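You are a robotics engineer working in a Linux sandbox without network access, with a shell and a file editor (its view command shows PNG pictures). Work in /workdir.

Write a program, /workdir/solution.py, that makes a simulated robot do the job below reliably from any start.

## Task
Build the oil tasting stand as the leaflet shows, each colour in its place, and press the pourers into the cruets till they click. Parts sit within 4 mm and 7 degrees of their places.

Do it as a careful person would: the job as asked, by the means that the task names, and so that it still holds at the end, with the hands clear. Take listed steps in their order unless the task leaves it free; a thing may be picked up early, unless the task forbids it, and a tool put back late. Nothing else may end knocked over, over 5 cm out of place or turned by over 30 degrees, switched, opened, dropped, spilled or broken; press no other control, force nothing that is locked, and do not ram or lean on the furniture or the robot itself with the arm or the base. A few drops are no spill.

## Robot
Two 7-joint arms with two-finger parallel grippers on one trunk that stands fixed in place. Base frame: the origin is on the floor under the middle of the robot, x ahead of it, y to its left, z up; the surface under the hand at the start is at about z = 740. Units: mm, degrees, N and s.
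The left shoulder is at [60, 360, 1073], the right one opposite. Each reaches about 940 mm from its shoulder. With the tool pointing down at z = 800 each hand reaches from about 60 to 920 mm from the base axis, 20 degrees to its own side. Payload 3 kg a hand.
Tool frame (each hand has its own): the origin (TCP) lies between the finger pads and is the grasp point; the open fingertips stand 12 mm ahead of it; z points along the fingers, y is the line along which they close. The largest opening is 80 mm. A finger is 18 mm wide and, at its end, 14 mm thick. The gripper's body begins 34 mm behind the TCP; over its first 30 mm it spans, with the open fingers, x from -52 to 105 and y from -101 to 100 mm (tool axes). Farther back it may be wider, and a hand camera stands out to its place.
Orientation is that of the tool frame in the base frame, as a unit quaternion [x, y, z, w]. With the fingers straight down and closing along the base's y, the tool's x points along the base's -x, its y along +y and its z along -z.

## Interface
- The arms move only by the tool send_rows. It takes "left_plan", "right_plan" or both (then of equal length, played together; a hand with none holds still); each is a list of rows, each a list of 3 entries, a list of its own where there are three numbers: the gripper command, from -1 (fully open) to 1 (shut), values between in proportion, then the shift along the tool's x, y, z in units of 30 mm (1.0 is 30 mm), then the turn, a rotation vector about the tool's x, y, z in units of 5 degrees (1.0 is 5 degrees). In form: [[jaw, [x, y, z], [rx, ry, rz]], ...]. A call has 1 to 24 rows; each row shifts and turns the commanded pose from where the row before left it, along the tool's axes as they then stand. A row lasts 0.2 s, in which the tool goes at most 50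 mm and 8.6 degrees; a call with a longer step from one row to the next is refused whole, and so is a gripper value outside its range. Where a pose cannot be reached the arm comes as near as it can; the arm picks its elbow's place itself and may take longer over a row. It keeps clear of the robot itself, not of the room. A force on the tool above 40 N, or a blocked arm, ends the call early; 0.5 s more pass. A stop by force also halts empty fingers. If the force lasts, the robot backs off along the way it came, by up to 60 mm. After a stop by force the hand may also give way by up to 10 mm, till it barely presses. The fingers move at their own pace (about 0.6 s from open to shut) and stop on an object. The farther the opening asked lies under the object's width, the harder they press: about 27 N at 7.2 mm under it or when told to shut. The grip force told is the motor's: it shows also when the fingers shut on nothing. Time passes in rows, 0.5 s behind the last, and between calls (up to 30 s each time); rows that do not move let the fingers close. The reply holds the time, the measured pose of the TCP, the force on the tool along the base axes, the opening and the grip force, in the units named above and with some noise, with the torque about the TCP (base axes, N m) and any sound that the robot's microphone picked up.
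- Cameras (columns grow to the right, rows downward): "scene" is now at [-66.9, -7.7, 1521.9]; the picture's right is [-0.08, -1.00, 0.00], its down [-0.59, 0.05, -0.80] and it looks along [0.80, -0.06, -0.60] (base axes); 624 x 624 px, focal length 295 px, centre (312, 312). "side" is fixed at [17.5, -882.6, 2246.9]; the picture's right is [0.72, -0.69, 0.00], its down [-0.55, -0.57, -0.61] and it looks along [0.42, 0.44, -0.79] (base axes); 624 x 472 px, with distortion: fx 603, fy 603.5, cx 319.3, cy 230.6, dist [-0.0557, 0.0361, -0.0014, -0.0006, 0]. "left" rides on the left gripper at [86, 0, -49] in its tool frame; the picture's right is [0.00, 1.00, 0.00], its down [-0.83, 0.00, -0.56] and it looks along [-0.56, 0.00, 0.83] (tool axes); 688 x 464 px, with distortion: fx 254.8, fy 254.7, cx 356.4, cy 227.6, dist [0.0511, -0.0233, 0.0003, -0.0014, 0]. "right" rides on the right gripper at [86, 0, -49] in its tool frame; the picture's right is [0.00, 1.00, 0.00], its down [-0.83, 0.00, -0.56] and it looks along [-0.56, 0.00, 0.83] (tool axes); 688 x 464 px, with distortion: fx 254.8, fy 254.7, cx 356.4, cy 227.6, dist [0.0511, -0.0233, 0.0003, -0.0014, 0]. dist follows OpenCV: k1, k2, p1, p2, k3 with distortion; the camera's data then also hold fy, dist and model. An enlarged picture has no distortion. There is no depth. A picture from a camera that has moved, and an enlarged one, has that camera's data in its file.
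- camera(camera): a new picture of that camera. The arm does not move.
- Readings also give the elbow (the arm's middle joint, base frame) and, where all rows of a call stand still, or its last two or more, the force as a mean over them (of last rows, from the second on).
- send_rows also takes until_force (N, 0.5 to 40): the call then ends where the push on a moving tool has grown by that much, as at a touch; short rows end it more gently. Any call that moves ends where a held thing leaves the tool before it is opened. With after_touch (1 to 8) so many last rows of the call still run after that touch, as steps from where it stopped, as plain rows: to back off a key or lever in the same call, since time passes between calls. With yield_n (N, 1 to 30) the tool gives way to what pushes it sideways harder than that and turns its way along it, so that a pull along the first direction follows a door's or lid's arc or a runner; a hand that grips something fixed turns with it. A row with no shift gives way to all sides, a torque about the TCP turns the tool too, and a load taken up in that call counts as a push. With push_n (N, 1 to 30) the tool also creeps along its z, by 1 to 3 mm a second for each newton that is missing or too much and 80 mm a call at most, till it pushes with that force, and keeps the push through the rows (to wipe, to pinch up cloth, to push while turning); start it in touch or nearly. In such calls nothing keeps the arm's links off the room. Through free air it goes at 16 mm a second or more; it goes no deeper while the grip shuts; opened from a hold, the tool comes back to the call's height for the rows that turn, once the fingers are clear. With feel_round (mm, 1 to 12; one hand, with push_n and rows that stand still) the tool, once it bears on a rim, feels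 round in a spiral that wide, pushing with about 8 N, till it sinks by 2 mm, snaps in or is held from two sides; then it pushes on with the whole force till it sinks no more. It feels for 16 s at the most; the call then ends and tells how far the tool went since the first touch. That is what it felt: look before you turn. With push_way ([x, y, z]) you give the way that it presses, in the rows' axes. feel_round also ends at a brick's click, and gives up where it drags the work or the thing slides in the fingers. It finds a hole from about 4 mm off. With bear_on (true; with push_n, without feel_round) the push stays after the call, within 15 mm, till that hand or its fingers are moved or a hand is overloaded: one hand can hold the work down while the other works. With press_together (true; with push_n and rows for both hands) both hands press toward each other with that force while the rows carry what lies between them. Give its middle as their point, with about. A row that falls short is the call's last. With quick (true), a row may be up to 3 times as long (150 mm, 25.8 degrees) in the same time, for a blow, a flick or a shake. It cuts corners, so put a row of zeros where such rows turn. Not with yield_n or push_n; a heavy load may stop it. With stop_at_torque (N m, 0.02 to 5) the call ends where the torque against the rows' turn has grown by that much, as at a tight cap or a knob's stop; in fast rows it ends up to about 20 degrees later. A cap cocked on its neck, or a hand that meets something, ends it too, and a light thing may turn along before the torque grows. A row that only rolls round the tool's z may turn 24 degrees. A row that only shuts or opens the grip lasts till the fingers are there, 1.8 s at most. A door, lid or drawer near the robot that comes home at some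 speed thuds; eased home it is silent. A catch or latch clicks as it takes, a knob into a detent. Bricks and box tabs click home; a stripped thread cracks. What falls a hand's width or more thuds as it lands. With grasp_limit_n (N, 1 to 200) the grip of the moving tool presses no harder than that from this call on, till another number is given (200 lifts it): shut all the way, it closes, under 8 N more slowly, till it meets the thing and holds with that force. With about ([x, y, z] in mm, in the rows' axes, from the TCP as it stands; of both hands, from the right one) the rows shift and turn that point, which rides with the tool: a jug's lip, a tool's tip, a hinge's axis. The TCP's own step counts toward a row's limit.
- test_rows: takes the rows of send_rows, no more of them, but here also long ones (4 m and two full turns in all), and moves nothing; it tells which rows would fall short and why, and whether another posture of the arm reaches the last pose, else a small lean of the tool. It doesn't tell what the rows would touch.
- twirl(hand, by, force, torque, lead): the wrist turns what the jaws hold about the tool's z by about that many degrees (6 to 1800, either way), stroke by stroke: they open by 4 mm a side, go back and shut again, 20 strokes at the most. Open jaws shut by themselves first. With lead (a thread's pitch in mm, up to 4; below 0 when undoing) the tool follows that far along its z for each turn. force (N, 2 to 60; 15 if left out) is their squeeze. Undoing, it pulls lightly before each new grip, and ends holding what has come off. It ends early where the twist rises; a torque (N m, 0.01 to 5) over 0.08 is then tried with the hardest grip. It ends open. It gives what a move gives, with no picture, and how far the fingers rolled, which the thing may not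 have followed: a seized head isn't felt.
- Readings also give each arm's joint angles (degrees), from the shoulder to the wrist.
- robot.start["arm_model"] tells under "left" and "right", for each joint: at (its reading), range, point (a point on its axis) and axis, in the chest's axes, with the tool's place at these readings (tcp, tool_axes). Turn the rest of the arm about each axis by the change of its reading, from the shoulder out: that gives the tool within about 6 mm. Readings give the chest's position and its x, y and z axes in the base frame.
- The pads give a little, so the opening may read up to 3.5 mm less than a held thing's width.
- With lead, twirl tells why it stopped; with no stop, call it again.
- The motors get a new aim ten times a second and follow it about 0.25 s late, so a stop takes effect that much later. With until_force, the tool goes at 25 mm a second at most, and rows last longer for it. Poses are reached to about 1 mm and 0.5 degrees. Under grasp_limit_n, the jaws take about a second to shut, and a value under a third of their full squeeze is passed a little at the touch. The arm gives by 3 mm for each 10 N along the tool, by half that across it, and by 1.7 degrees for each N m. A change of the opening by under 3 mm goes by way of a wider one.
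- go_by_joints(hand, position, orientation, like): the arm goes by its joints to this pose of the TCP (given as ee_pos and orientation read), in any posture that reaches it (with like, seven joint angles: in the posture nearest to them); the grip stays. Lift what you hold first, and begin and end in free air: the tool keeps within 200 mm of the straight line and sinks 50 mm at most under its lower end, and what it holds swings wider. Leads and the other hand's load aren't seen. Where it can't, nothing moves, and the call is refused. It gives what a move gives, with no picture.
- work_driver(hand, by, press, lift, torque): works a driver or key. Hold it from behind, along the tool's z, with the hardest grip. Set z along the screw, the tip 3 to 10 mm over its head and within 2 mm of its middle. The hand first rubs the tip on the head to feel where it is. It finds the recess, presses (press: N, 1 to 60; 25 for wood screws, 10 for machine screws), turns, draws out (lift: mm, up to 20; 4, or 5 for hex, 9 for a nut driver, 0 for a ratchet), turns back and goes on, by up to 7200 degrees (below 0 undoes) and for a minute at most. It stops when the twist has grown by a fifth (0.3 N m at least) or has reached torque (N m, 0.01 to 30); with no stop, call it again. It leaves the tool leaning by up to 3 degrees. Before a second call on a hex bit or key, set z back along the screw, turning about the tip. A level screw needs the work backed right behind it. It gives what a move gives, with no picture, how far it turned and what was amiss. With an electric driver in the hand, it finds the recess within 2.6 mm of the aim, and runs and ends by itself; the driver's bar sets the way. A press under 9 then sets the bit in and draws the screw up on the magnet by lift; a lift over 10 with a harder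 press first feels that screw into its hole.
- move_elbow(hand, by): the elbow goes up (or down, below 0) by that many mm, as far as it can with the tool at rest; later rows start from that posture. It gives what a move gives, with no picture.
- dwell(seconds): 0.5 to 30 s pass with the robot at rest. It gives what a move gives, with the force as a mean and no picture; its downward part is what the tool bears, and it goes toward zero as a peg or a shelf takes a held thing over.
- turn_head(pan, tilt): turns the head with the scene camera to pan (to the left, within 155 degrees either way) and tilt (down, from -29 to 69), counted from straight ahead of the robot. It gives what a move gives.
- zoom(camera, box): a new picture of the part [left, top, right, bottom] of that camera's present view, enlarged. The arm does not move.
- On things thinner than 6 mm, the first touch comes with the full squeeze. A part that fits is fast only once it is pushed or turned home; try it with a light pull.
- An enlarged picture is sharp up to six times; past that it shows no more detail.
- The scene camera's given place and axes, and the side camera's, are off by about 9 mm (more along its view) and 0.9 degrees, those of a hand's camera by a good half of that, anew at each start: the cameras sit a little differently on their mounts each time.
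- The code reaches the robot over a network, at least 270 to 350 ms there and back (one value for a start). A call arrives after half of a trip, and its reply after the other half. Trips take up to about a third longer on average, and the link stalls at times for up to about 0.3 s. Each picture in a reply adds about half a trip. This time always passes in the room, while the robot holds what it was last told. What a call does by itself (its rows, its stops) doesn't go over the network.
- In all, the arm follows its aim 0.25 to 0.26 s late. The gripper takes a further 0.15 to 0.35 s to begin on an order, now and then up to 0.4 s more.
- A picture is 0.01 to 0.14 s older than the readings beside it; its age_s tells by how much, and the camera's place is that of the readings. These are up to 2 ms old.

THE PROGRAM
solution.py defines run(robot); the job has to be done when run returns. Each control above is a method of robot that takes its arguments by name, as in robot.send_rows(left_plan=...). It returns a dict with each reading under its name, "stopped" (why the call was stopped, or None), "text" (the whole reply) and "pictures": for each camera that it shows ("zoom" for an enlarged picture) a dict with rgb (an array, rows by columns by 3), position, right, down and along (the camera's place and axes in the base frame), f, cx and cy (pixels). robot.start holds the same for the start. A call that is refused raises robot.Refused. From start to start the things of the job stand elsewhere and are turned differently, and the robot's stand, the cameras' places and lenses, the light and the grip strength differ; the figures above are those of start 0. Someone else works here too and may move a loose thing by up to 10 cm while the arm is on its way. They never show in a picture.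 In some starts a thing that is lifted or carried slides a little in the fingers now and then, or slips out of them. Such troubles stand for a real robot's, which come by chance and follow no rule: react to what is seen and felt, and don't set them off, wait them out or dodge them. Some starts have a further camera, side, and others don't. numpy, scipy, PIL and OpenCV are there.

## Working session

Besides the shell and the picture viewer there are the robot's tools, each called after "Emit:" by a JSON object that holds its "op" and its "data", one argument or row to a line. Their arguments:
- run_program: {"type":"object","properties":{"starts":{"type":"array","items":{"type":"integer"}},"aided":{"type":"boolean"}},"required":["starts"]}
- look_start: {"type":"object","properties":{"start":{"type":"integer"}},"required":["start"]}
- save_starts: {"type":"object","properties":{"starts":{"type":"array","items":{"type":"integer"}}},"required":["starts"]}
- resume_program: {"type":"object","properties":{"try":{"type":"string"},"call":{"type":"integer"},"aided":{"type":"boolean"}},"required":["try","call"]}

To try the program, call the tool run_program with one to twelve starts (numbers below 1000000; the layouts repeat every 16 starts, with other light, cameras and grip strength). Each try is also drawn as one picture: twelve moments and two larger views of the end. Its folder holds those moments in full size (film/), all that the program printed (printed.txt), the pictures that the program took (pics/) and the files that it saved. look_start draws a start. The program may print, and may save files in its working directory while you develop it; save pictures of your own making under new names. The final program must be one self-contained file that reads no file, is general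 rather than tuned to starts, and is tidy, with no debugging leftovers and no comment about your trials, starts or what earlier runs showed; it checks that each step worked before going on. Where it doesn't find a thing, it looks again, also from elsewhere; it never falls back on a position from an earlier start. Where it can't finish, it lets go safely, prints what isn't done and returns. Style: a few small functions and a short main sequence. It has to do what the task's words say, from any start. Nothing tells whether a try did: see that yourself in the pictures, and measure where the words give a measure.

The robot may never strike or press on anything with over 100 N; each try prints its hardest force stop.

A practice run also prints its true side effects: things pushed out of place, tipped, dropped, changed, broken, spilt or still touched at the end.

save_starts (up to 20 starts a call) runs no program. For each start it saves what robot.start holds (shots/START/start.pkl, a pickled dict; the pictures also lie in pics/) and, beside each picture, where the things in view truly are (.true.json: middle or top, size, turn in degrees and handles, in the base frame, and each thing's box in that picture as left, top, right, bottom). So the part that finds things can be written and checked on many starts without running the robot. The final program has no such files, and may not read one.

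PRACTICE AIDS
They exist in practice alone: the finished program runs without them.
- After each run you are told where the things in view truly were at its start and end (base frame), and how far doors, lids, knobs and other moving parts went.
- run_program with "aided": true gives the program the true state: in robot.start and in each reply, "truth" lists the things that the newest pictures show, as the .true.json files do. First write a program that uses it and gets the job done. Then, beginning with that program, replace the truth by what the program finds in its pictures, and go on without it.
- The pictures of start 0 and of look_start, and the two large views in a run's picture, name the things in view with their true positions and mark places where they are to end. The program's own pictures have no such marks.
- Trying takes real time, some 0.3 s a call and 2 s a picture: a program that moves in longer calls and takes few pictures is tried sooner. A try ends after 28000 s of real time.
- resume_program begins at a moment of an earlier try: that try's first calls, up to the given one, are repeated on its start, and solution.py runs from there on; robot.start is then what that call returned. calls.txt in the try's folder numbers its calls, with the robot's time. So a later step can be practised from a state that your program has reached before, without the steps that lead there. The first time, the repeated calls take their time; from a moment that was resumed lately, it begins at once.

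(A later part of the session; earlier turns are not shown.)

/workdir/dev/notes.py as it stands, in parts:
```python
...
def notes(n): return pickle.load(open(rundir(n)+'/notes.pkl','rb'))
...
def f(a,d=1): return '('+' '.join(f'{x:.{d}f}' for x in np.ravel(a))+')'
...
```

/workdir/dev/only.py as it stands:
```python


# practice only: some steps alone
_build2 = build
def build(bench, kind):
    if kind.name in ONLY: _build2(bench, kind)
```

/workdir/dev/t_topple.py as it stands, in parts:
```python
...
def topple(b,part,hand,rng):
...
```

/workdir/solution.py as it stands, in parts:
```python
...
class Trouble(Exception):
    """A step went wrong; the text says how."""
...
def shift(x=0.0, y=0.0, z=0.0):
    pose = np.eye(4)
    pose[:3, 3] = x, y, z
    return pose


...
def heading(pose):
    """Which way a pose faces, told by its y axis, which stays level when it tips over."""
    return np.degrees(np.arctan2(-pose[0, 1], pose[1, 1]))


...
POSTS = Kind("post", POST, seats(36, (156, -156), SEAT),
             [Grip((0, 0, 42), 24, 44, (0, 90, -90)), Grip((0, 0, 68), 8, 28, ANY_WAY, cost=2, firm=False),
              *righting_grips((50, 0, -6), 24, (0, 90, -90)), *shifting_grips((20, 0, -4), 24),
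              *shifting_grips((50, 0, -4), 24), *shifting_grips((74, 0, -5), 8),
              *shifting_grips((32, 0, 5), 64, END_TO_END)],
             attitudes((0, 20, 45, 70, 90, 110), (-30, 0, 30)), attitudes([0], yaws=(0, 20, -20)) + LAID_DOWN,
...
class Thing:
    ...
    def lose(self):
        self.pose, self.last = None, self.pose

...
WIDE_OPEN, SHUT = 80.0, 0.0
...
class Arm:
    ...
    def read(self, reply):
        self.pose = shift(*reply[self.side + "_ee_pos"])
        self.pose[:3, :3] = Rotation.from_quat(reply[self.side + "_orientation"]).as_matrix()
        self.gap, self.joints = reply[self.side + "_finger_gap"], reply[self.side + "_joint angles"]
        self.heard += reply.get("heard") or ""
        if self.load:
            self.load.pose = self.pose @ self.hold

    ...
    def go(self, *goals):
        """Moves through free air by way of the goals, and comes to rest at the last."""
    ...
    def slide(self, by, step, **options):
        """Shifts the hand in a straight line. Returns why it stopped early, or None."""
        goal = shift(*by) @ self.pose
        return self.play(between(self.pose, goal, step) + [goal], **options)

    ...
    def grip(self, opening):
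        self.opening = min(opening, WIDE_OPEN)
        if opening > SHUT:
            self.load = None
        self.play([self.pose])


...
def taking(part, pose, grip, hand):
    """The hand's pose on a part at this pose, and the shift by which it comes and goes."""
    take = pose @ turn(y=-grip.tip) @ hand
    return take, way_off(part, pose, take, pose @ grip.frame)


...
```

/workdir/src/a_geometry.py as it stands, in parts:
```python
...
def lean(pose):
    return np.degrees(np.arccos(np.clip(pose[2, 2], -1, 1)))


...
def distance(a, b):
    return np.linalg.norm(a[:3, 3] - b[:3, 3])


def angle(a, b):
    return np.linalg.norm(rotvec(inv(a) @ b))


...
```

```bash
cd /workdir; grep -n "HARD" src/f_job.py; grep -n "range(-20, 66" src/a_geometry.py; cat dev/record.py; ls runs | tail -8
```

```text
10:EASY, HARD, DETOUR = 9.0, 22.0, 6.0         # what an easy and a hard plan cost; what setting a part aside adds
158:    if all(plan.cost > HARD for plan in found):
323:                 range(-20, 66, 5), (skew + sway - more) / 5, firm=False, lying=True, sways=sorted({sway, -sway}))


import pickle, time, traceback
np.set_printoptions(suppress=True, precision=1, linewidth=170)
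NOTES, CPU_LIMIT = [], time.process_time() + 1500
def LOG(tag, thing, value, pose, expected, *more):
    NOTES.append(dict(call=len(REC.log) - 1, tag=tag, name=str(thing), value=value, pose=pose, expected=expected, more=more, state=STATE()))
def STATE():
    b = BENCH[0]
    return dict(table=b.table, colours=b.colours, things=[(t.kind.name if t.kind else [k.name for k in STEPS if k.rack is t.shape], t.colour, t.pose, t.seat) for t in [b.board] + b.parts + b.fixtures],
                cams={c.name: (c.error, c.white) for c in [b.head] + [a.camera for a in b.arms]}, loads={a.side: (b.parts.index(a.load), a.hold) for a in b.arms if a.load})
BENCH = []
_init = Bench.__init__
def _init2(self, robot):
    _init(self, robot); BENCH.append(self)
Bench.__init__ = _init2
class Recorder:
    def __init__(s, robot):
        s._robot, s.start, s.Refused, s.log, s.tag, s.last = robot, robot.start, robot.Refused, [], None, robot.start
        s.log.append(('start', {}, s.strip(robot.start), None))
    def strip(s, r):
        r = dict(r); r['pictures'] = {k: {a: b for a, b in p.items() if a != 'rgb'} for k, p in r.get('pictures', {}).items()}
        return r
    def __getattr__(s, name):
        def call(**kw):
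            if time.process_time() > CPU_LIMIT: raise TimeoutError('CPU watchdog')
            r = getattr(s._robot, name)(**kw)
            s.log.append((name, kw, s.strip(r), s.tag)); s.tag = None
            if 'time_s' in r: s.last = r
            return r
        return call
_run = run
def run(robot):
    global REC
    REC = Recorder(robot); t0 = time.process_time()
    try: _run(REC)
    except Exception: print(traceback.format_exc())
    finally:
        pickle.dump(REC.log, open('log.pkl', 'wb')); pickle.dump(NOTES, open('notes.pkl', 'wb'))
        print('calls', len(REC.log), 'robot time', REC.last.get('time_s'), 'cpu', round(time.process_time() - t0))
src_013
src_015
src_016
src_021
src_023
src_025
src_026
src_027
```

```bash
cd /workdir; cat dev/t_story.py dev/t_end.py; sed -n 30,80p dev/notes.py
```

```text
"""What happened to a dropped part: RUN START name"""
from notes import *
n=(int(sys.argv[1]),int(sys.argv[2])); name=sys.argv[3]; L=load(n); kind=name.split()[-1]
word={v:k for k,v in COL.items()}.get(name.split()[0],'') if kind!='dish' else ''
first=[e['call'] for e in notes(n) if e['tag']=='trouble' and name in e['more'][0]][0]; prev=None; count=0
for e in notes(n):
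    if e['call']<first or e['name']!=name and not(e['tag']=='trouble' and kind in e['more'][0]) or e['tag'] in('fallen','aim'): continue
    s=f"{e['call']} {e['tag']}"
    if e['tag']=='trouble': s+=' '+e['more'][0]
    elif e['tag'] in('down','lowered','yield','felt'): s+=' d'+f((e['pose']-e['expected'])[:3,3])
    elif e['tag']=='plan': s+=f" {e['value']:.1f} {e['more'][0]} grip{e['more'][1]} to {None if e['expected'] is None else (f(e['expected'][:3,3],0),round(lean(e['expected'])))}"
    else:
        s+=f" {np.ravel(e['value'])[0]:.2f}"
        if e['pose'] is not None: s+=f" mid{f(apply(e['pose'],SH[kind].middle),0)} h{heading(e['pose']):.0f} lean{lean(e['pose']):.0f}"
    T=[t for t in L[e['call']][2].get('truth',[]) if t['name'].startswith(word) and t['name'].endswith(kind)] if word else []
    if T and T[0]!=prev: prev=T[0]; s+=f"   TRUE{f(prev['centre'],0)} h{wrap(prev['yaw']+90):.0f} tilt{prev['tilt']}"
    print(s); count+=1
    if count>int(sys.argv[4]) if len(sys.argv)>4 else count>22: break
"""True end places against the board (told by tiles and dishes)."""
from notes import *
import glob
def ends(n):
    last={}
    for l in load(n):
        for t in l[2].get('truth',[]) if l[0]=='zoom' else []:
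            c=t['centre']
            if 625<c[0]<815 and -230<c[1]<130 and c[2]<{'tile':772,'dish':767,'post':795,'rail':823,'cruet':824,'sign':862}.get(t['name'].split()[-1],0):
                last[t['name'].split()[-1],round((c[1]+50)/34) if 'post' not in t['name'] else np.sign(c[1])]=t
    return last
X=dict(tile=-80,dish=-34,post=36,rail=36,cruet=36,sign=79)
def nominal(k,j): return np.array([X[k],156*j if k=='post' else 34*j])
if __name__=='__main__':
  for run in sys.argv[1:]:
    for d in sorted(glob.glob(f'runs/{int(run):03d}_start*')):
        n=(int(run),int(d.split('start')[1])); E=ends(n)
        base=np.mean([np.array(t['centre'][:2])-nominal(*k) for k,t in E.items() if k[0] in('tile','dish')],axis=0)
        off={k:np.array(t['centre'][:2])-nominal(*k)-base for k,t in sorted(E.items())}
        arms=''.join(e['more'][0][0].upper() for e in notes(n) if e['tag']=='plan' and 'cruet' in e['name'])
        print(n[1],'board',f(base-(720,-50)),'rail',*[f(o) for k,o in off.items() if k[0]=='rail'],arms,'cruets',*[f(o,0) for k,o in off.items() if k[0]=='cruet'],'worst %.1f'%max(np.linalg.norm(o) for o in off.values()),'post tilt',[t['tilt'] for k,t in E.items() if k[0]=='post'])
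    while 'left_ee_pos' not in r.L[j][2]: j-=1
    for a in b.arms:
        a.read(r.L[j][2])
        if a.side in st['loads']: a.load,a.hold=b.parts[st['loads'][a.side][0]],st['loads'][a.side][1]
    b.rig=r; return b
def note_at(n,call,tag=None): return [e for e in notes(n) if e['call']==call and tag in(None,e['tag'])][-1]
def overlay(n,call,tag=None):
    b=restore(n,note_at(n,call,tag)); v=b.rig.view(call); im=(v.rgb*170).clip(0,255).astype(np.uint8)[:,:,::-1].copy()
    for t in b.things():
        if t.kind:
            for p in v.outline(t.shape,t.pose,b.things(t))[1]: cv2.circle(im,tuple((p*16).round().astype(int).tolist()),14,(255,0,255),-1,cv2.LINE_AA,4)
    return im
def moved(n):
    """Loose things whose true place changed on the table."""
    seen=[]
    for i,l in enumerate(load(n)):
        for t in l[2].get('truth',[]) if l[0] in('zoom','start','camera') else []:
            c=np.array(t['centre']); onboard=610<c[0]<830 and -240<c[1]<140
            if t['foot_top_z'][0]<755 and not onboard and not any(nm==t['name'] and np.linalg.norm(c-p)<3 for nm,p in seen):
                seen.append((t['name'],c))
                if i>36: print('  new at',i,t['name'],c,'tilt',t['tilt'],'| plans',[(e['call'],e['name']) for e in notes(n) if e['tag']=='plan' and e['call']<=i][-2:])
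def digest(n):
    """One short line for each put-in: what was not plain."""
    out=[]; cur=''
    for e in notes(n):
        t=e['tag']; d=(e['pose']-e['expected'])[:3,3] if e['pose'] is not None and e['expected'] is not None else None
        if t=='plan': out.append(cur); w=e['name'].split(); cur=f"{e['call']}:{w[0][0]}{w[1][:2]}{e['more'][0][0].upper()}"
        if t=='hold' and (np.linalg.norm(d)>2.5 or angle(e['pose'],e['expected'])>2.5 or e['value'][0]<.42): cur+=f" hold{e['value'][0]:.2f}{f(d,0)}{angle(e['pose'],e['expected']):.0f}"
        if t=='host' and (np.linalg.norm(d)>2.5 or e['value']<.42): cur+=f" host{e['value']:.2f}{f(d[:2],0)}"
        if t in('lowered','felt','yield','pressed') and (d[2]>1.5 or t!='lowered'): cur+=f" {t[0]}{d[2]:.1f}"
        if t=='after' and (e['value']<.42 or np.linalg.norm(d)>2.5 or ('pourer' in e['name'])!=('snap' in e['more'][0])): cur+=f" after{e['value']:.2f}{f(d[:2],0)}'{e['more'][0]}'"
        if t in('gone','unseen','seated?'): cur+=f" {t}[{e['name']} {e['value']:.2f}]"
        if t=='pre' and (e['value']<.45 or np.linalg.norm(d if d is not None else 9)>5) and cur.count(' ')==0: cur+=f" pre{e['value']:.2f}"
        if t=='trouble': cur+=' TROUBLE'
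    print(n[1],' | '.join(c for c in out+[cur] if ' ' in c))
if __name__=='__main__': exec(sys.argv[1])
```

```bash
cd /workdir; cat > dev/topple.py <<'E'


# practice only: pushes one post over, the way the hand faces
_pick, TOPPLE = pick_up, {}
def pick_up(bench, plan):
    part, arm = plan.part, plan.arm
    rng = TOPPLE.setdefault('rng', np.random.default_rng(int(abs(np.sum(REC.start['pictures']['scene']['position'])) * 10)))
    side = TOPPLE.setdefault('side', rng.choice([-1, 1]))
    if part.kind is POSTS and 'done' not in TOPPLE and np.sign(part.pose[1, 3]) == side:
        TOPPLE['done'] = True
        take, off = taking(part, part.pose, plan.grip, plan.hand)
        az = np.radians(heading(take) + 180 + rng.normal(0, 10)); way = np.array([np.cos(az), np.sin(az), 0])
        arm.grip(SHUT); arm.go(shift(*off - 32 * way) @ take); arm.go(shift(*(0, 0, 16) - 32 * way) @ take)
        arm.slide(48 * way, 12, until_force=10); arm.slide(off - 30 * way, 20)
        print('TOPPLE', side, len(REC.log), part.pose[:3, 3].round())
        part.lose()
        raise Trouble(f"the {part} is no longer in the fingers")
    _pick(bench, plan)
E
cat src/*.py > solution.py; printf '\nONLY=("dish","post")\n' >> solution.py; cat dev/topple.py dev/only.py dev/record.py >> solution.py; python3 -m py_compile solution.py; mkdir -p runs/src_029; cp src/*.py runs/src_029/
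```

```text
(no output)
```

Emit:
{"op": "run_program", "data": {
  "starts": [800,801,802,803,804,805,806,807,808,809],
  "aided": true
}}

```text
start 800: the program ran to its end; ended at 438 s after 212 calls; force stops 0; side effects: none; picture: runs/029_start800/film.png
truly, at the start (base frame, mm): oak post middle [848.0, 141.0, 782.0], turned -98.0 degrees; oak post middle [883.0, -281.0, 782.0], turned -118.0 degrees; cruet rail middle [883.0, -76.0, 757.0], turned -92.0 degrees; lemon oil cruet middle [827.0, 255.0, 797.0], turned -85.0 degrees; dipping dish middle [695.0, -300.0, 755.0], turned -79.0 degrees; lemon tile middle [740.0, -465.0, 765.0], turned -90.0 degrees; basil oil cruet middle [668.0, 295.0, 797.0], turned -106.0 degrees; dipping dish middle [572.0, -210.0, 755.0], turned -115.0 degrees; basil tile middle [640.0, -465.0, 765.0], turned -90.0 degrees; chilli oil cruet middle [836.0, 407.0, 797.0], turned -83.0 degrees; dipping dish middle [766.0, -381.0, 755.0], turned -80.0 degrees; chilli tile middle [790.0, -465.0, 765.0], turned -90.0 degrees; garlic oil cruet middle [766.0, 386.0, 797.0], turned -90.0 degrees; dipping dish middle [609.0, -314.0, 755.0], turned -100.0 degrees; garlic tile middle [690.0, -465.0, 765.0], turned -90.0 degrees; tasting sign middle [865.0, -385.0, 855.0], turned -90.0 degrees
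truly, at the end (base frame, mm): oak post middle [755.0, 106.0, 792.0], turned -90.0 degrees; oak post middle [755.0, -207.0, 792.0], turned -90.0 degrees; cruet rail middle [883.0, -76.0, 757.0], turned -92.0 degrees; lemon oil cruet middle [827.0, 255.0, 797.0], turned -85.0 degrees; dipping dish middle [685.0, 53.0, 765.0], turned -33.0 degrees; lemon tile middle [740.0, -465.0, 765.0], turned -90.0 degrees; basil oil cruet middle [668.0, 295.0, 797.0], turned -106.0 degrees; dipping dish middle [685.0, -15.0, 765.0], turned -69.0 degrees; basil tile middle [640.0, -465.0, 765.0], turned -90.0 degrees; chilli oil cruet middle [836.0, 407.0, 797.0], turned -83.0 degrees; dipping dish middle [685.0, -83.0, 765.0], turned -80.0 degrees; chilli tile middle [790.0, -465.0, 765.0], turned -90.0 degrees; garlic oil cruet middle [766.0, 386.0, 797.0], turned -90.0 degrees; dipping dish middle [685.0, -151.0, 765.0], turned -85.0 degrees; garlic tile middle [690.0, -465.0, 765.0], turned -90.0 degrees; tasting sign middle [865.0, -385.0, 855.0], turned -90.0 degrees
TOPPLE 1 158 [847. 141. 741.]
Trouble: the oak post is no longer in the fingers.
Not done: yellow tile, green tile, red tile, blue tile, oak rail, yellow cruet, green cruet, red cruet, blue cruet, steel pourer, steel pourer, steel pourer, steel pourer, slate sign.
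calls 213 robot time 438.1 cpu 110

start 801: the program ran to its end; ended at 410 s after 192 calls; force stops 0; side effects: none; picture: runs/029_start801/film.png
truly, at the start (base frame, mm): oak post middle [850.0, 165.0, 782.0], turned -103.0 degrees; oak post middle [878.0, -247.0, 782.0], turned -80.0 degrees; cruet rail middle [884.0, -43.0, 757.0], turned -90.0 degrees; lemon oil cruet middle [845.0, 260.0, 797.0], turned -126.0 degrees; dipping dish middle [725.0, -289.0, 755.0], turned -111.0 degrees; lemon tile middle [740.0, -465.0, 765.0], turned -90.0 degrees; basil oil cruet middle [678.0, 304.0, 797.0], turned -60.0 degrees; dipping dish middle [622.0, -294.0, 755.0], turned -72.0 degrees; basil tile middle [640.0, -465.0, 765.0], turned -90.0 degrees; chilli oil cruet middle [833.0, 365.0, 797.0], turned -77.0 degrees; dipping dish middle [727.0, -380.0, 755.0], turned -89.0 degrees; chilli tile middle [790.0, -465.0, 765.0], turned -90.0 degrees; garlic oil cruet middle [712.0, 412.0, 797.0], turned -67.0 degrees; dipping dish middle [639.0, -378.0, 755.0], turned -104.0 degrees; garlic tile middle [690.0, -465.0, 765.0], turned -90.0 degrees; tasting sign middle [865.0, -385.0, 855.0], turned -90.0 degrees
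truly, at the end (base frame, mm): oak post middle [756.0, 105.0, 792.0], turned -90.0 degrees; oak post middle [755.0, -206.0, 792.0], turned -91.0 degrees; cruet rail middle [884.0, -43.0, 757.0], turned -90.0 degrees; lemon oil cruet middle [845.0, 260.0, 797.0], turned -126.0 degrees; dipping dish middle [686.0, 52.0, 765.0], turned -65.0 degrees; lemon tile middle [740.0, -465.0, 765.0], turned -90.0 degrees; basil oil cruet middle [678.0, 304.0, 797.0], turned -60.0 degrees; dipping dish middle [685.0, -15.0, 765.0], turned -29.0 degrees; basil tile middle [640.0, -465.0, 765.0], turned -90.0 degrees; chilli oil cruet middle [833.0, 365.0, 797.0], turned -77.0 degrees; dipping dish middle [686.0, -84.0, 765.0], turned -30.0 degrees; chilli tile middle [790.0, -465.0, 765.0], turned -90.0 degrees; garlic oil cruet middle [712.0, 412.0, 797.0], turned -67.0 degrees; dipping dish middle [685.0, -152.0, 765.0], turned -73.0 degrees; garlic tile middle [690.0, -465.0, 765.0], turned -90.0 degrees; tasting sign middle [865.0, -385.0, 855.0], turned -90.0 degrees
TOPPLE 1 140 [850. 165. 740.]
Trouble: the oak post is no longer in the fingers.
Not done: yellow tile, green tile, red tile, blue tile, oak rail, yellow cruet, green cruet, red cruet, blue cruet, steel pourer, steel pourer, steel pourer, steel pourer, slate sign.
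calls 193 robot time 409.8 cpu 111

start 802: the program ran to its end; ended at 239 s after 96 calls; force stops 0; side effects: none; picture: runs/029_start802/film.png
truly, at the start (base frame, mm): oak post middle [829.0, 190.0, 782.0], turned -76.0 degrees; oak post middle [832.0, -287.0, 782.0], turned -115.0 degrees; cruet rail middle [886.0, -79.0, 757.0], turned -92.0 degrees; lemon oil cruet middle [940.0, 288.0, 797.0], turned -96.0 degrees; dipping dish middle [741.0, -303.0, 755.0], turned -107.0 degrees; lemon tile middle [740.0, -465.0, 765.0], turned -90.0 degrees; basil oil cruet middle [821.0, 281.0, 797.0], turned -76.0 degrees; dipping dish middle [655.0, -304.0, 755.0], turned -120.0 degrees; basil tile middle [640.0, -465.0, 765.0], turned -90.0 degrees; chilli oil cruet middle [838.0, 389.0, 797.0], turned -118.0 degrees; dipping dish middle [801.0, -382.0, 755.0], turned -75.0 degrees; chilli tile middle [790.0, -465.0, 765.0], turned -90.0 degrees; garlic oil cruet middle [628.0, 256.0, 797.0], turned -102.0 degrees; dipping dish middle [608.0, -384.0, 755.0], turned -86.0 degrees; garlic tile middle [690.0, -465.0, 765.0], turned -90.0 degrees; tasting sign middle [865.0, -385.0, 855.0], turned -90.0 degrees
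truly, at the end (base frame, mm): oak post middle [829.0, 190.0, 782.0], turned -76.0 degrees; oak post middle [832.0, -287.0, 782.0], turned -115.0 degrees; cruet rail middle [886.0, -79.0, 757.0], turned -92.0 degrees; lemon oil cruet middle [940.0, 288.0, 797.0], turned -96.0 degrees; dipping dish middle [685.0, 51.0, 765.0], turned -62.0 degrees; lemon tile middle [740.0, -465.0, 765.0], turned -90.0 degrees; basil oil cruet middle [821.0, 281.0, 797.0], turned -76.0 degrees; dipping dish middle [685.0, -16.0, 765.0], turned -100.0 degrees; basil tile middle [640.0, -465.0, 765.0], turned -90.0 degrees; chilli oil cruet middle [838.0, 389.0, 797.0], turned -118.0 degrees; dipping dish middle [801.0, -382.0, 755.0], turned -75.0 degrees; chilli tile middle [790.0, -465.0, 765.0], turned -90.0 degrees; garlic oil cruet middle [628.0, 256.0, 797.0], turned -102.0 degrees; dipping dish middle [684.0, -152.0, 765.0], turned -40.0 degrees; garlic tile middle [690.0, -465.0, 765.0], turned -90.0 degrees; tasting sign middle [865.0, -385.0, 855.0], turned -90.0 degrees
Trouble: no dish can be found and reached.
Trouble: no dish can be found and reached.
Giving up: the dish step cannot be finished.
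Not done: yellow tile, green tile, red tile, blue tile, red dish, oak post, oak post, oak rail, yellow cruet, green cruet, red cruet, blue cruet, steel pourer, steel pourer, steel pourer, steel pourer, slate sign.
calls 97 robot time 239.0 cpu 96

start 803: the program ran to its end; ended at 483 s after 219 calls; force stops 0; side effects: none; picture: runs/029_start803/film.png
truly, at the start (base frame, mm): oak post middle [837.0, 213.0, 782.0], turned -115.0 degrees; oak post middle [893.0, -275.0, 782.0], turned -108.0 degrees; cruet rail middle [892.0, -49.0, 757.0], turned -89.0 degrees; lemon oil cruet middle [921.0, 269.0, 797.0], turned -117.0 degrees; dipping dish middle [750.0, -303.0, 755.0], turned -61.0 degrees; lemon tile middle [740.0, -465.0, 765.0], turned -90.0 degrees; basil oil cruet middle [757.0, 285.0, 797.0], turned -103.0 degrees; dipping dish middle [662.0, -292.0, 755.0], turned -119.0 degrees; basil tile middle [640.0, -465.0, 765.0], turned -90.0 degrees; chilli oil cruet middle [833.0, 324.0, 797.0], turned -104.0 degrees; dipping dish middle [732.0, -397.0, 755.0], turned -112.0 degrees; chilli tile middle [790.0, -465.0, 765.0], turned -90.0 degrees; garlic oil cruet middle [674.0, 300.0, 797.0], turned -129.0 degrees; dipping dish middle [574.0, -385.0, 755.0], turned -119.0 degrees; garlic tile middle [690.0, -465.0, 765.0], turned -90.0 degrees; tasting sign middle [865.0, -385.0, 855.0], turned -90.0 degrees
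truly, at the end (base frame, mm): oak post middle [755.0, 106.0, 792.0], turned 180.0 degrees; oak post middle [754.0, -207.0, 792.0], turned -90.0 degrees; cruet rail middle [892.0, -49.0, 757.0], turned -89.0 degrees; lemon oil cruet middle [921.0, 269.0, 797.0], turned -117.0 degrees; dipping dish middle [685.0, 53.0, 765.0], turned -16.0 degrees; lemon tile middle [740.0, -465.0, 765.0], turned -90.0 degrees; basil oil cruet middle [757.0, 285.0, 797.0], turned -103.0 degrees; dipping dish middle [685.0, -17.0, 765.0], turned -74.0 degrees; basil tile middle [640.0, -465.0, 765.0], turned -90.0 degrees; chilli oil cruet middle [833.0, 324.0, 797.0], turned -104.0 degrees; dipping dish middle [684.0, -85.0, 765.0], turned -83.0 degrees; chilli tile middle [790.0, -465.0, 765.0], turned -90.0 degrees; garlic oil cruet middle [674.0, 300.0, 797.0], turned -129.0 degrees; dipping dish middle [684.0, -153.0, 765.0], turned -89.0 degrees; garlic tile middle [690.0, -465.0, 765.0], turned -90.0 degrees; tasting sign middle [865.0, -385.0, 855.0], turned -90.0 degrees
TOPPLE 1 148 [836. 213. 740.]
Trouble: the oak post is no longer in the fingers.
Not done: yellow tile, green tile, red tile, blue tile, oak rail, yellow cruet, green cruet, red cruet, blue cruet, steel pourer, steel pourer, steel pourer, steel pourer, slate sign.
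calls 220 robot time 482.5 cpu 148

start 804: the program ran to its end; ended at 383 s after 181 calls; force stops 0; side effects: none; picture: runs/029_start804/film.png
truly, at the start (base frame, mm): oak post middle [900.0, 145.0, 782.0], turned -70.0 degrees; oak post middle [820.0, -312.0, 782.0], turned -100.0 degrees; cruet rail middle [869.0, -70.0, 757.0], turned -92.0 degrees; lemon oil cruet middle [901.0, 247.0, 797.0], turned -76.0 degrees; dipping dish middle [725.0, -281.0, 755.0], turned -53.0 degrees; lemon tile middle [740.0, -465.0, 765.0], turned -90.0 degrees; basil oil cruet middle [831.0, 283.0, 797.0], turned -75.0 degrees; dipping dish middle [557.0, -252.0, 755.0], turned -91.0 degrees; basil tile middle [640.0, -465.0, 765.0], turned -90.0 degrees; chilli oil cruet middle [749.0, 284.0, 797.0], turned -101.0 degrees; dipping dish middle [707.0, -380.0, 755.0], turned -79.0 degrees; chilli tile middle [790.0, -465.0, 765.0], turned -90.0 degrees; garlic oil cruet middle [758.0, 385.0, 797.0], turned -97.0 degrees; dipping dish middle [579.0, -370.0, 755.0], turned -100.0 degrees; garlic tile middle [690.0, -465.0, 765.0], turned -90.0 degrees; tasting sign middle [865.0, -385.0, 855.0], turned -90.0 degrees
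truly, at the end (base frame, mm): oak post middle [755.0, 106.0, 792.0], turned -90.0 degrees; oak post middle [755.0, -206.0, 792.0], turned -90.0 degrees; cruet rail middle [869.0, -70.0, 757.0], turned -92.0 degrees; lemon oil cruet middle [901.0, 247.0, 797.0], turned -76.0 degrees; dipping dish middle [685.0, 52.0, 765.0], turned 37.0 degrees; lemon tile middle [740.0, -465.0, 765.0], turned -90.0 degrees; basil oil cruet middle [831.0, 283.0, 797.0], turned -75.0 degrees; dipping dish middle [686.0, -15.0, 765.0], turned -47.0 degrees; basil tile middle [640.0, -465.0, 765.0], turned -90.0 degrees; chilli oil cruet middle [749.0, 284.0, 797.0], turned -101.0 degrees; dipping dish middle [685.0, -84.0, 765.0], turned -4.0 degrees; chilli tile middle [790.0, -465.0, 765.0], turned -90.0 degrees; garlic oil cruet middle [758.0, 385.0, 797.0], turned -97.0 degrees; dipping dish middle [685.0, -151.0, 765.0], turned -70.0 degrees; garlic tile middle [690.0, -465.0, 765.0], turned -90.0 degrees; tasting sign middle [865.0, -385.0, 855.0], turned -90.0 degrees
TOPPLE 1 146 [901. 146. 740.]
Trouble: the oak post is no longer in the fingers.
Not done: yellow tile, green tile, red tile, blue tile, oak rail, yellow cruet, green cruet, red cruet, blue cruet, steel pourer, steel pourer, steel pourer, steel pourer, slate sign.
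calls 182 robot time 383.0 cpu 105

start 805: the program ran to its end; ended at 415 s after 194 calls; force stops 0; side effects: none; picture: runs/029_start805/film.png
truly, at the start (base frame, mm): oak post middle [830.0, 179.0, 782.0], turned -76.0 degrees; oak post middle [860.0, -269.0, 782.0], turned -102.0 degrees; cruet rail middle [867.0, -64.0, 757.0], turned -90.0 degrees; lemon oil cruet middle [926.0, 230.0, 797.0], turned -99.0 degrees; dipping dish middle [797.0, -299.0, 755.0], turned -113.0 degrees; lemon tile middle [740.0, -465.0, 765.0], turned -90.0 degrees; basil oil cruet middle [856.0, 247.0, 797.0], turned -115.0 degrees; dipping dish middle [656.0, -272.0, 755.0], turned -88.0 degrees; basil tile middle [640.0, -465.0, 765.0], turned -90.0 degrees; chilli oil cruet middle [777.0, 250.0, 797.0], turned -68.0 degrees; dipping dish middle [721.0, -378.0, 755.0], turned -106.0 degrees; chilli tile middle [790.0, -465.0, 765.0], turned -90.0 degrees; garlic oil cruet middle [703.0, 367.0, 797.0], turned -79.0 degrees; dipping dish middle [617.0, -367.0, 755.0], turned -59.0 degrees; garlic tile middle [690.0, -465.0, 765.0], turned -90.0 degrees; tasting sign middle [865.0, -385.0, 855.0], turned -90.0 degrees
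truly, at the end (base frame, mm): oak post middle [754.0, 106.0, 792.0], turned -90.0 degrees; oak post middle [755.0, -206.0, 792.0], turned -90.0 degrees; cruet rail middle [867.0, -64.0, 757.0], turned -90.0 degrees; lemon oil cruet middle [926.0, 230.0, 797.0], turned -99.0 degrees; dipping dish middle [684.0, 52.0, 765.0], turned -67.0 degrees; lemon tile middle [740.0, -465.0, 765.0], turned -90.0 degrees; basil oil cruet middle [856.0, 247.0, 797.0], turned -115.0 degrees; dipping dish middle [685.0, -17.0, 765.0], turned 17.0 degrees; basil tile middle [640.0, -465.0, 765.0], turned -90.0 degrees; chilli oil cruet middle [777.0, 250.0, 797.0], turned -68.0 degrees; dipping dish middle [684.0, -84.0, 765.0], turned -120.0 degrees; chilli tile middle [790.0, -465.0, 765.0], turned -90.0 degrees; garlic oil cruet middle [703.0, 367.0, 797.0], turned -79.0 degrees; dipping dish middle [685.0, -153.0, 765.0], turned -29.0 degrees; garlic tile middle [690.0, -465.0, 765.0], turned -90.0 degrees; tasting sign middle [865.0, -385.0, 855.0], turned -90.0 degrees
TOPPLE 1 141 [830. 179. 741.]
Trouble: the oak post is no longer in the fingers.
Not done: yellow tile, green tile, red tile, blue tile, oak rail, yellow cruet, green cruet, red cruet, blue cruet, steel pourer, steel pourer, steel pourer, steel pourer, slate sign.
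calls 195 robot time 414.9 cpu 110

start 806: the program ran to its end; ended at 400 s after 199 calls; force stops 0; side effects: none; picture: runs/029_start806/film.png
truly, at the start (base frame, mm): oak post middle [802.0, 264.0, 782.0], turned -64.0 degrees; oak post middle [830.0, -263.0, 782.0], turned -115.0 degrees; cruet rail middle [875.0, -53.0, 757.0], turned -91.0 degrees; lemon oil cruet middle [899.0, 251.0, 797.0], turned -74.0 degrees; dipping dish middle [734.0, -291.0, 755.0], turned -119.0 degrees; lemon tile middle [740.0, -465.0, 765.0], turned -90.0 degrees; basil oil cruet middle [746.0, 289.0, 797.0], turned -93.0 degrees; dipping dish middle [578.0, -210.0, 755.0], turned -84.0 degrees; basil tile middle [640.0, -465.0, 765.0], turned -90.0 degrees; chilli oil cruet middle [960.0, 350.0, 797.0], turned -101.0 degrees; dipping dish middle [717.0, -373.0, 755.0], turned -90.0 degrees; chilli tile middle [790.0, -465.0, 765.0], turned -90.0 degrees; garlic oil cruet middle [823.0, 398.0, 797.0], turned -70.0 degrees; dipping dish middle [612.0, -359.0, 755.0], turned -94.0 degrees; garlic tile middle [690.0, -465.0, 765.0], turned -90.0 degrees; tasting sign middle [865.0, -385.0, 855.0], turned -90.0 degrees
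truly, at the end (base frame, mm): oak post middle [757.0, 106.0, 792.0], turned -90.0 degrees; oak post middle [756.0, -206.0, 792.0], turned -90.0 degrees; cruet rail middle [875.0, -53.0, 757.0], turned -91.0 degrees; lemon oil cruet middle [899.0, 250.0, 797.0], turned -74.0 degrees; dipping dish middle [687.0, 52.0, 765.0], turned -74.0 degrees; lemon tile middle [740.0, -465.0, 765.0], turned -90.0 degrees; basil oil cruet middle [746.0, 289.0, 797.0], turned -93.0 degrees; dipping dish middle [685.0, -16.0, 765.0], turned -39.0 degrees; basil tile middle [640.0, -465.0, 765.0], turned -90.0 degrees; chilli oil cruet middle [960.0, 350.0, 797.0], turned -101.0 degrees; dipping dish middle [686.0, -83.0, 765.0], turned -31.0 degrees; chilli tile middle [790.0, -465.0, 765.0], turned -90.0 degrees; garlic oil cruet middle [823.0, 398.0, 797.0], turned -70.0 degrees; dipping dish middle [686.0, -152.0, 765.0], turned -64.0 degrees; garlic tile middle [690.0, -465.0, 765.0], turned -90.0 degrees; tasting sign middle [865.0, -385.0, 855.0], turned -90.0 degrees
Trouble: the left arm falls short.
Not done: yellow tile, green tile, red tile, blue tile, oak rail, yellow cruet, green cruet, red cruet, blue cruet, steel pourer, steel pourer, steel pourer, steel pourer, slate sign.
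calls 200 robot time 400.2 cpu 96

start 807: the program ran to its end; ended at 412 s after 188 calls; force stops 0; side effects: none; picture: runs/029_start807/film.png
truly, at the start (base frame, mm): oak post middle [829.0, 181.0, 782.0], turned -66.0 degrees; oak post middle [826.0, -346.0, 782.0], turned -126.0 degrees; cruet rail middle [884.0, -73.0, 757.0], turned -90.0 degrees; lemon oil cruet middle [830.0, 263.0, 797.0], turned -78.0 degrees; dipping dish middle [723.0, -305.0, 755.0], turned -90.0 degrees; lemon tile middle [740.0, -465.0, 765.0], turned -90.0 degrees; basil oil cruet middle [725.0, 276.0, 797.0], turned -128.0 degrees; dipping dish middle [642.0, -279.0, 755.0], turned -83.0 degrees; basil tile middle [640.0, -465.0, 765.0], turned -90.0 degrees; chilli oil cruet middle [916.0, 377.0, 797.0], turned -92.0 degrees; dipping dish middle [737.0, -386.0, 755.0], turned -111.0 degrees; chilli tile middle [790.0, -465.0, 765.0], turned -90.0 degrees; garlic oil cruet middle [844.0, 360.0, 797.0], turned -69.0 degrees; dipping dish middle [566.0, -369.0, 755.0], turned -92.0 degrees; garlic tile middle [690.0, -465.0, 765.0], turned -90.0 degrees; tasting sign middle [865.0, -385.0, 855.0], turned -90.0 degrees
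truly, at the end (base frame, mm): oak post middle [755.0, 106.0, 792.0], turned -90.0 degrees; oak post middle [754.0, -206.0, 792.0], turned -90.0 degrees; cruet rail middle [884.0, -73.0, 757.0], turned -90.0 degrees; lemon oil cruet middle [830.0, 263.0, 797.0], turned -78.0 degrees; dipping dish middle [685.0, 52.0, 765.0], turned -45.0 degrees; lemon tile middle [740.0, -465.0, 765.0], turned -90.0 degrees; basil oil cruet middle [725.0, 276.0, 797.0], turned -128.0 degrees; dipping dish middle [685.0, -17.0, 765.0], turned 7.0 degrees; basil tile middle [640.0, -465.0, 765.0], turned -90.0 degrees; chilli oil cruet middle [916.0, 377.0, 797.0], turned -92.0 degrees; dipping dish middle [684.0, -84.0, 765.0], turned -20.0 degrees; chilli tile middle [790.0, -465.0, 765.0], turned -90.0 degrees; garlic oil cruet middle [844.0, 360.0, 797.0], turned -69.0 degrees; dipping dish middle [685.0, -153.0, 765.0], turned -62.0 degrees; garlic tile middle [690.0, -465.0, 765.0], turned -90.0 degrees; tasting sign middle [865.0, -385.0, 855.0], turned -90.0 degrees
TOPPLE -1 140 [ 827. -347.  739.]
Trouble: the oak post is no longer in the fingers.
Not done: yellow tile, green tile, red tile, blue tile, oak rail, yellow cruet, green cruet, red cruet, blue cruet, steel pourer, steel pourer, steel pourer, steel pourer, slate sign.
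calls 189 robot time 411.4 cpu 111

start 808: the program ran to its end; ended at 501 s after 250 calls; force stops 0; side effects: none; picture: runs/029_start808/film.png
truly, at the start (base frame, mm): oak post middle [849.0, 195.0, 782.0], turned -80.0 degrees; oak post middle [903.0, -286.0, 782.0], turned -60.0 degrees; cruet rail middle [886.0, -42.0, 757.0], turned -91.0 degrees; lemon oil cruet middle [902.0, 272.0, 797.0], turned -93.0 degrees; dipping dish middle [764.0, -297.0, 755.0], turned -91.0 degrees; lemon tile middle [740.0, -465.0, 765.0], turned -90.0 degrees; basil oil cruet middle [694.0, 298.0, 797.0], turned -114.0 degrees; dipping dish middle [648.0, -284.0, 755.0], turned -116.0 degrees; basil tile middle [640.0, -465.0, 765.0], turned -90.0 degrees; chilli oil cruet middle [803.0, 255.0, 797.0], turned -60.0 degrees; dipping dish middle [777.0, -394.0, 755.0], turned -97.0 degrees; chilli tile middle [790.0, -465.0, 765.0], turned -90.0 degrees; garlic oil cruet middle [807.0, 398.0, 797.0], turned -69.0 degrees; dipping dish middle [578.0, -413.0, 755.0], turned -102.0 degrees; garlic tile middle [690.0, -465.0, 765.0], turned -90.0 degrees; tasting sign middle [865.0, -385.0, 855.0], turned -90.0 degrees
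truly, at the end (base frame, mm): oak post middle [755.0, 106.0, 792.0], turned -90.0 degrees; oak post middle [755.0, -206.0, 792.0], turned -90.0 degrees; cruet rail middle [886.0, -42.0, 757.0], turned -91.0 degrees; lemon oil cruet middle [902.0, 272.0, 797.0], turned -93.0 degrees; dipping dish middle [685.0, 52.0, 765.0], turned -46.0 degrees; lemon tile middle [740.0, -465.0, 765.0], turned -90.0 degrees; basil oil cruet middle [694.0, 298.0, 797.0], turned -114.0 degrees; dipping dish middle [685.0, -15.0, 765.0], turned -41.0 degrees; basil tile middle [640.0, -465.0, 765.0], turned -90.0 degrees; chilli oil cruet middle [803.0, 255.0, 797.0], turned -60.0 degrees; dipping dish middle [685.0, -83.0, 765.0], turned -30.0 degrees; chilli tile middle [790.0, -465.0, 765.0], turned -90.0 degrees; garlic oil cruet middle [807.0, 398.0, 797.0], turned -69.0 degrees; dipping dish middle [685.0, -153.0, 765.0], turned -71.0 degrees; garlic tile middle [690.0, -465.0, 765.0], turned -90.0 degrees; tasting sign middle [865.0, -385.0, 855.0], turned -90.0 degrees
TOPPLE -1 188 [ 904. -286.  740.]
Trouble: the oak post is no longer in the fingers.
Not done: yellow tile, green tile, red tile, blue tile, oak rail, yellow cruet, green cruet, red cruet, blue cruet, steel pourer, steel pourer, steel pourer, steel pourer, slate sign.
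calls 251 robot time 500.8 cpu 117

start 809: the program ran to its end; ended at 507 s after 246 calls; force stops 0; side effects: none; picture: runs/029_start809/film.png
truly, at the start (base frame, mm): oak post middle [822.0, 173.0, 782.0], turned -70.0 degrees; oak post middle [876.0, -281.0, 782.0], turned -64.0 degrees; cruet rail middle [878.0, -65.0, 757.0], turned -89.0 degrees; lemon oil cruet middle [944.0, 203.0, 797.0], turned -68.0 degrees; dipping dish middle [578.0, -161.0, 755.0], turned -73.0 degrees; lemon tile middle [740.0, -465.0, 765.0], turned -90.0 degrees; basil oil cruet middle [682.0, 281.0, 797.0], turned -108.0 degrees; dipping dish middle [579.0, -250.0, 755.0], turned -92.0 degrees; basil tile middle [640.0, -465.0, 765.0], turned -90.0 degrees; chilli oil cruet middle [870.0, 263.0, 797.0], turned -73.0 degrees; dipping dish middle [810.0, -374.0, 755.0], turned -93.0 degrees; chilli tile middle [790.0, -465.0, 765.0], turned -90.0 degrees; garlic oil cruet middle [700.0, 362.0, 797.0], turned -65.0 degrees; dipping dish middle [615.0, -347.0, 755.0], turned -52.0 degrees; garlic tile middle [690.0, -465.0, 765.0], turned -90.0 degrees; tasting sign middle [865.0, -385.0, 855.0], turned -90.0 degrees
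truly, at the end (base frame, mm): oak post middle [755.0, 106.0, 792.0], turned -90.0 degrees; oak post middle [755.0, -207.0, 792.0], turned -90.0 degrees; cruet rail middle [878.0, -65.0, 757.0], turned -89.0 degrees; lemon oil cruet middle [944.0, 203.0, 797.0], turned -68.0 degrees; dipping dish middle [685.0, 51.0, 765.0], turned -42.0 degrees; lemon tile middle [740.0, -465.0, 765.0], turned -90.0 degrees; basil oil cruet middle [682.0, 281.0, 797.0], turned -108.0 degrees; dipping dish middle [685.0, -16.0, 765.0], turned -76.0 degrees; basil tile middle [640.0, -465.0, 765.0], turned -90.0 degrees; chilli oil cruet middle [870.0, 263.0, 797.0], turned -73.0 degrees; dipping dish middle [685.0, -85.0, 765.0], turned -108.0 degrees; chilli tile middle [790.0, -465.0, 765.0], turned -90.0 degrees; garlic oil cruet middle [700.0, 362.0, 797.0], turned -65.0 degrees; dipping dish middle [686.0, -153.0, 765.0], turned -25.0 degrees; garlic tile middle [690.0, -465.0, 765.0], turned -90.0 degrees; tasting sign middle [865.0, -385.0, 855.0], turned -90.0 degrees
TOPPLE -1 136 [ 876. -282.  740.]
Trouble: the oak post is no longer in the fingers.
Trouble: the fingers met something on their way down to the oak post.
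Not done: yellow tile, green tile, red tile, blue tile, oak rail, yellow cruet, green cruet, red cruet, blue cruet, steel pourer, steel pourer, steel pourer, steel pourer, slate sign.
calls 247 robot time 506.6 cpu 129
```

```bash
cd /workdir; export OMP_NUM_THREADS=1 OPENBLAS_NUM_THREADS=1; cat > dev/t_posts.py <<'E'
from notes import *
import glob
for d in sorted(glob.glob(f'runs/{int(sys.argv[1]):03d}_start*')):
    n=(int(sys.argv[1]),int(d.split('start')[1])); out=''; on=False
    for e in notes(n):
        if e['tag']=='trouble' and ('post' in e['more'][0] or on or 'short' in e['more'][0]): on=True; out+=f" !{e['call']}:{e['more'][0][4:34]}"
        if not on: continue
        if e['tag']=='plan': out+=f" | {e['call']} {e['name'].split()[-1][:2]}{f(e['pose'][:2,3],0)}h{heading(e['pose']):.0f}t{lean(e['pose']):.0f} g{e['more'][1]}{e['more'][0][0]} c{e['value']:.0f}"+(f">{f(e['expected'][:2,3],0)}t{lean(e['expected']):.0f}" if e['expected'] is not None else '')
        if e['tag']=='hold' and (distance(e['pose'],e['expected'])>3 or angle(e['pose'],e['expected'])>4): out+=f" hold{e['value'][0]:.2f} d{distance(e['pose'],e['expected']):.0f} a{angle(e['pose'],e['expected']):.0f}"
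    print(n[1],out)
E
python3 dev/t_posts.py 29; python3 dev/notes.py "tell((29,806),125,165,('plan','trouble','down','pre'))"
```

```text
800  !159:oak post is no longer in the f | 173 po(848 142)h-8t0 g1l c10>(745 247)t0 | 193 po(745 247)h-0t0 g0l c4
801  !141:oak post is no longer in the f | 155 po(850 165)h-12t0 g1l c9>(815 165)t0 | 174 po(815 165)h-0t0 g0l c0
802 
803  !149:oak post is no longer in the f | 162 po(838 217)h66t90 g16l c22>(570 70)t90 hold0.17 d54 a4 | 181 po(570 70)h90t90 g2l c11>(570 70)t0 | 185 po(571 70)h100t90 g2l c12>(570 70)t0 | 201 po(570 70)h-0t0 g0l c1
804  !147:oak post is no longer in the f | 161 po(922 151)h20t0 g0l c6
805  !142:oak post is no longer in the f | 155 po(830 178)h16t0 g1l c11>(710 248)t0 | 175 po(710 248)h20t0 g0l c1
806  !152:left arm falls short | 165 po(802 264)h27t0 g0l c7
807  !141:oak post is no longer in the f | 152 po(829 -347)h-35t0 g1r c13>(815 -347)t0 | 169 po(815 -347)h-20t0 g0r c2 hold0.66 d3 a1
808  !189:oak post is no longer in the f | 203 po(903 -285)h32t0 g1r c15>(885 -250)t0 | 220 po(885 -250)h-0t0 g0r c2
809  !137:oak post is no longer in the f | 150 po(823 173)h24t0 g0l c1 !159:fingers met something on their | 173 po(822 172)h21t0 g0l c1 | 193 po(896 -311)h18t0 g1r c17>(885 -311)t0 | 198 po(895 -313)h27t0 g1r c14>(850 -278)t0 | 215 po(850 -278)h-0t0 g0r c1
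137 plan oak post (9.53)(804 263 741) left 0 [ 4. -4. 90.] 0
145 pre oak post (0.73) d(-1.8 0.5 0.0) r(0.0 0.0 0.8) vsT(-0.3 -0.1 0.7) 
152 trouble None  the left arm falls short
164 pre walnut board (0.77) d(0.5 -0.1 0.0) r(0.0 0.0 -0.1) 
164 pre yellow tile (0.55) d(-0.1 0.1 0.0) r(0.0 0.0 -0.1) vsT(-2.6 0.4 0.7) 
164 pre green tile (0.60) d(1.1 -1.5 0.0) r(0.0 0.0 7.3) vsT(-1.7 -0.4 0.7) 
164 pre red tile (0.63) d(-0.2 0.4 0.0) r(0.0 0.0 -0.2) vsT(-0.9 -0.2 0.7) 
164 pre blue tile (0.59) d(2.1 0.4 0.0) r(0.0 0.0 0.7) vsT(-1.2 0.2 0.7) 
164 pre oak post (0.73) d(0.2 -0.3 0.0) r(0.0 0.0 0.7) vsT(-0.1 -0.5 0.7) 
164 pre oak rail (0.79) d(-1.3 -0.6 0.0) r(0.0 0.0 -0.0) vsT(-0.6 -1.2 0.7) 
164 pre yellow cruet (0.52) d(-1.4 -0.1 0.0) r(0.0 0.0 0.0) vsT(-0.5 0.1 0.7) 
164 pre green cruet (0.56) d(-2.2 0.4 0.0) r(0.0 0.0 0.0) vsT(-0.9 -0.2 0.7) 
164 pre red cruet (0.56) d(-0.0 -0.0 0.0) r(0.0 0.0 0.0) vsT(2.1 -0.9 0.7) 
164 pre blue cruet (0.57) d(0.0 -0.0 0.0) r(0.0 0.0 0.0) vsT(2.0 0.4 0.7) 
164 pre steel pourer (0.58) d(1.9 2.0 0.0) r(0.0 0.0 0.0) 
164 pre steel pourer (0.60) d(2.4 2.2 0.0) r(0.0 0.0 0.0) 
164 pre steel pourer (0.55) d(1.4 2.0 0.0) r(0.0 0.0 0.0) 
164 pre steel pourer (0.54) d(1.1 2.0 0.0) r(0.0 0.0 0.0) 
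164 pre slate sign (0.63) d(-0.0 0.3 0.0) r(0.0 0.0 1.1) vsT(-0.3 -0.6 0.7) 
165 plan oak post (7.39)(802 264 741) left 0 [ 4. -4. 90.] 0
```

```bash
cd /workdir; python3 - <<'E'
s=open('dev/topple.py').read()
s=s.replace("arm.grip(SHUT); arm.go(shift(*off - 32 * way) @ take); arm.go(shift(*(0, 0, 16) - 32 * way) @ take)\n        arm.slide(48 * way, 12, until_force=10); arm.slide(off - 30 * way, 20)",
"low = np.array((0, 0, 56 - plan.grip.at[2]))\n        arm.grip(SHUT); arm.go(shift(*off - 34 * way) @ take); arm.slide(low - off, 10, until_force=8)\n        arm.slide(46 * way, 12); arm.slide(off - low - 30 * way, 20)")
open('dev/topple.py','w').write(s)
E
cat dev/topple.py | tail -8; cat src/*.py > solution.py; printf '\nONLY=("dish","post")\n' >> solution.py; cat dev/topple.py dev/only.py dev/record.py >> solution.py; python3 -m py_compile solution.py
```

```text
        az = np.radians(heading(take) + 180 + rng.normal(0, 10)); way = np.array([np.cos(az), np.sin(az), 0])
        low = np.array((0, 0, 56 - plan.grip.at[2]))
        arm.grip(SHUT); arm.go(shift(*off - 34 * way) @ take); arm.slide(low - off, 10, until_force=8)
        arm.slide(46 * way, 12); arm.slide(off - low - 30 * way, 20)
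        print('TOPPLE', side, len(REC.log), part.pose[:3, 3].round())
        part.lose()
        raise Trouble(f"the {part} is no longer in the fingers")
    _pick(bench, plan)
```

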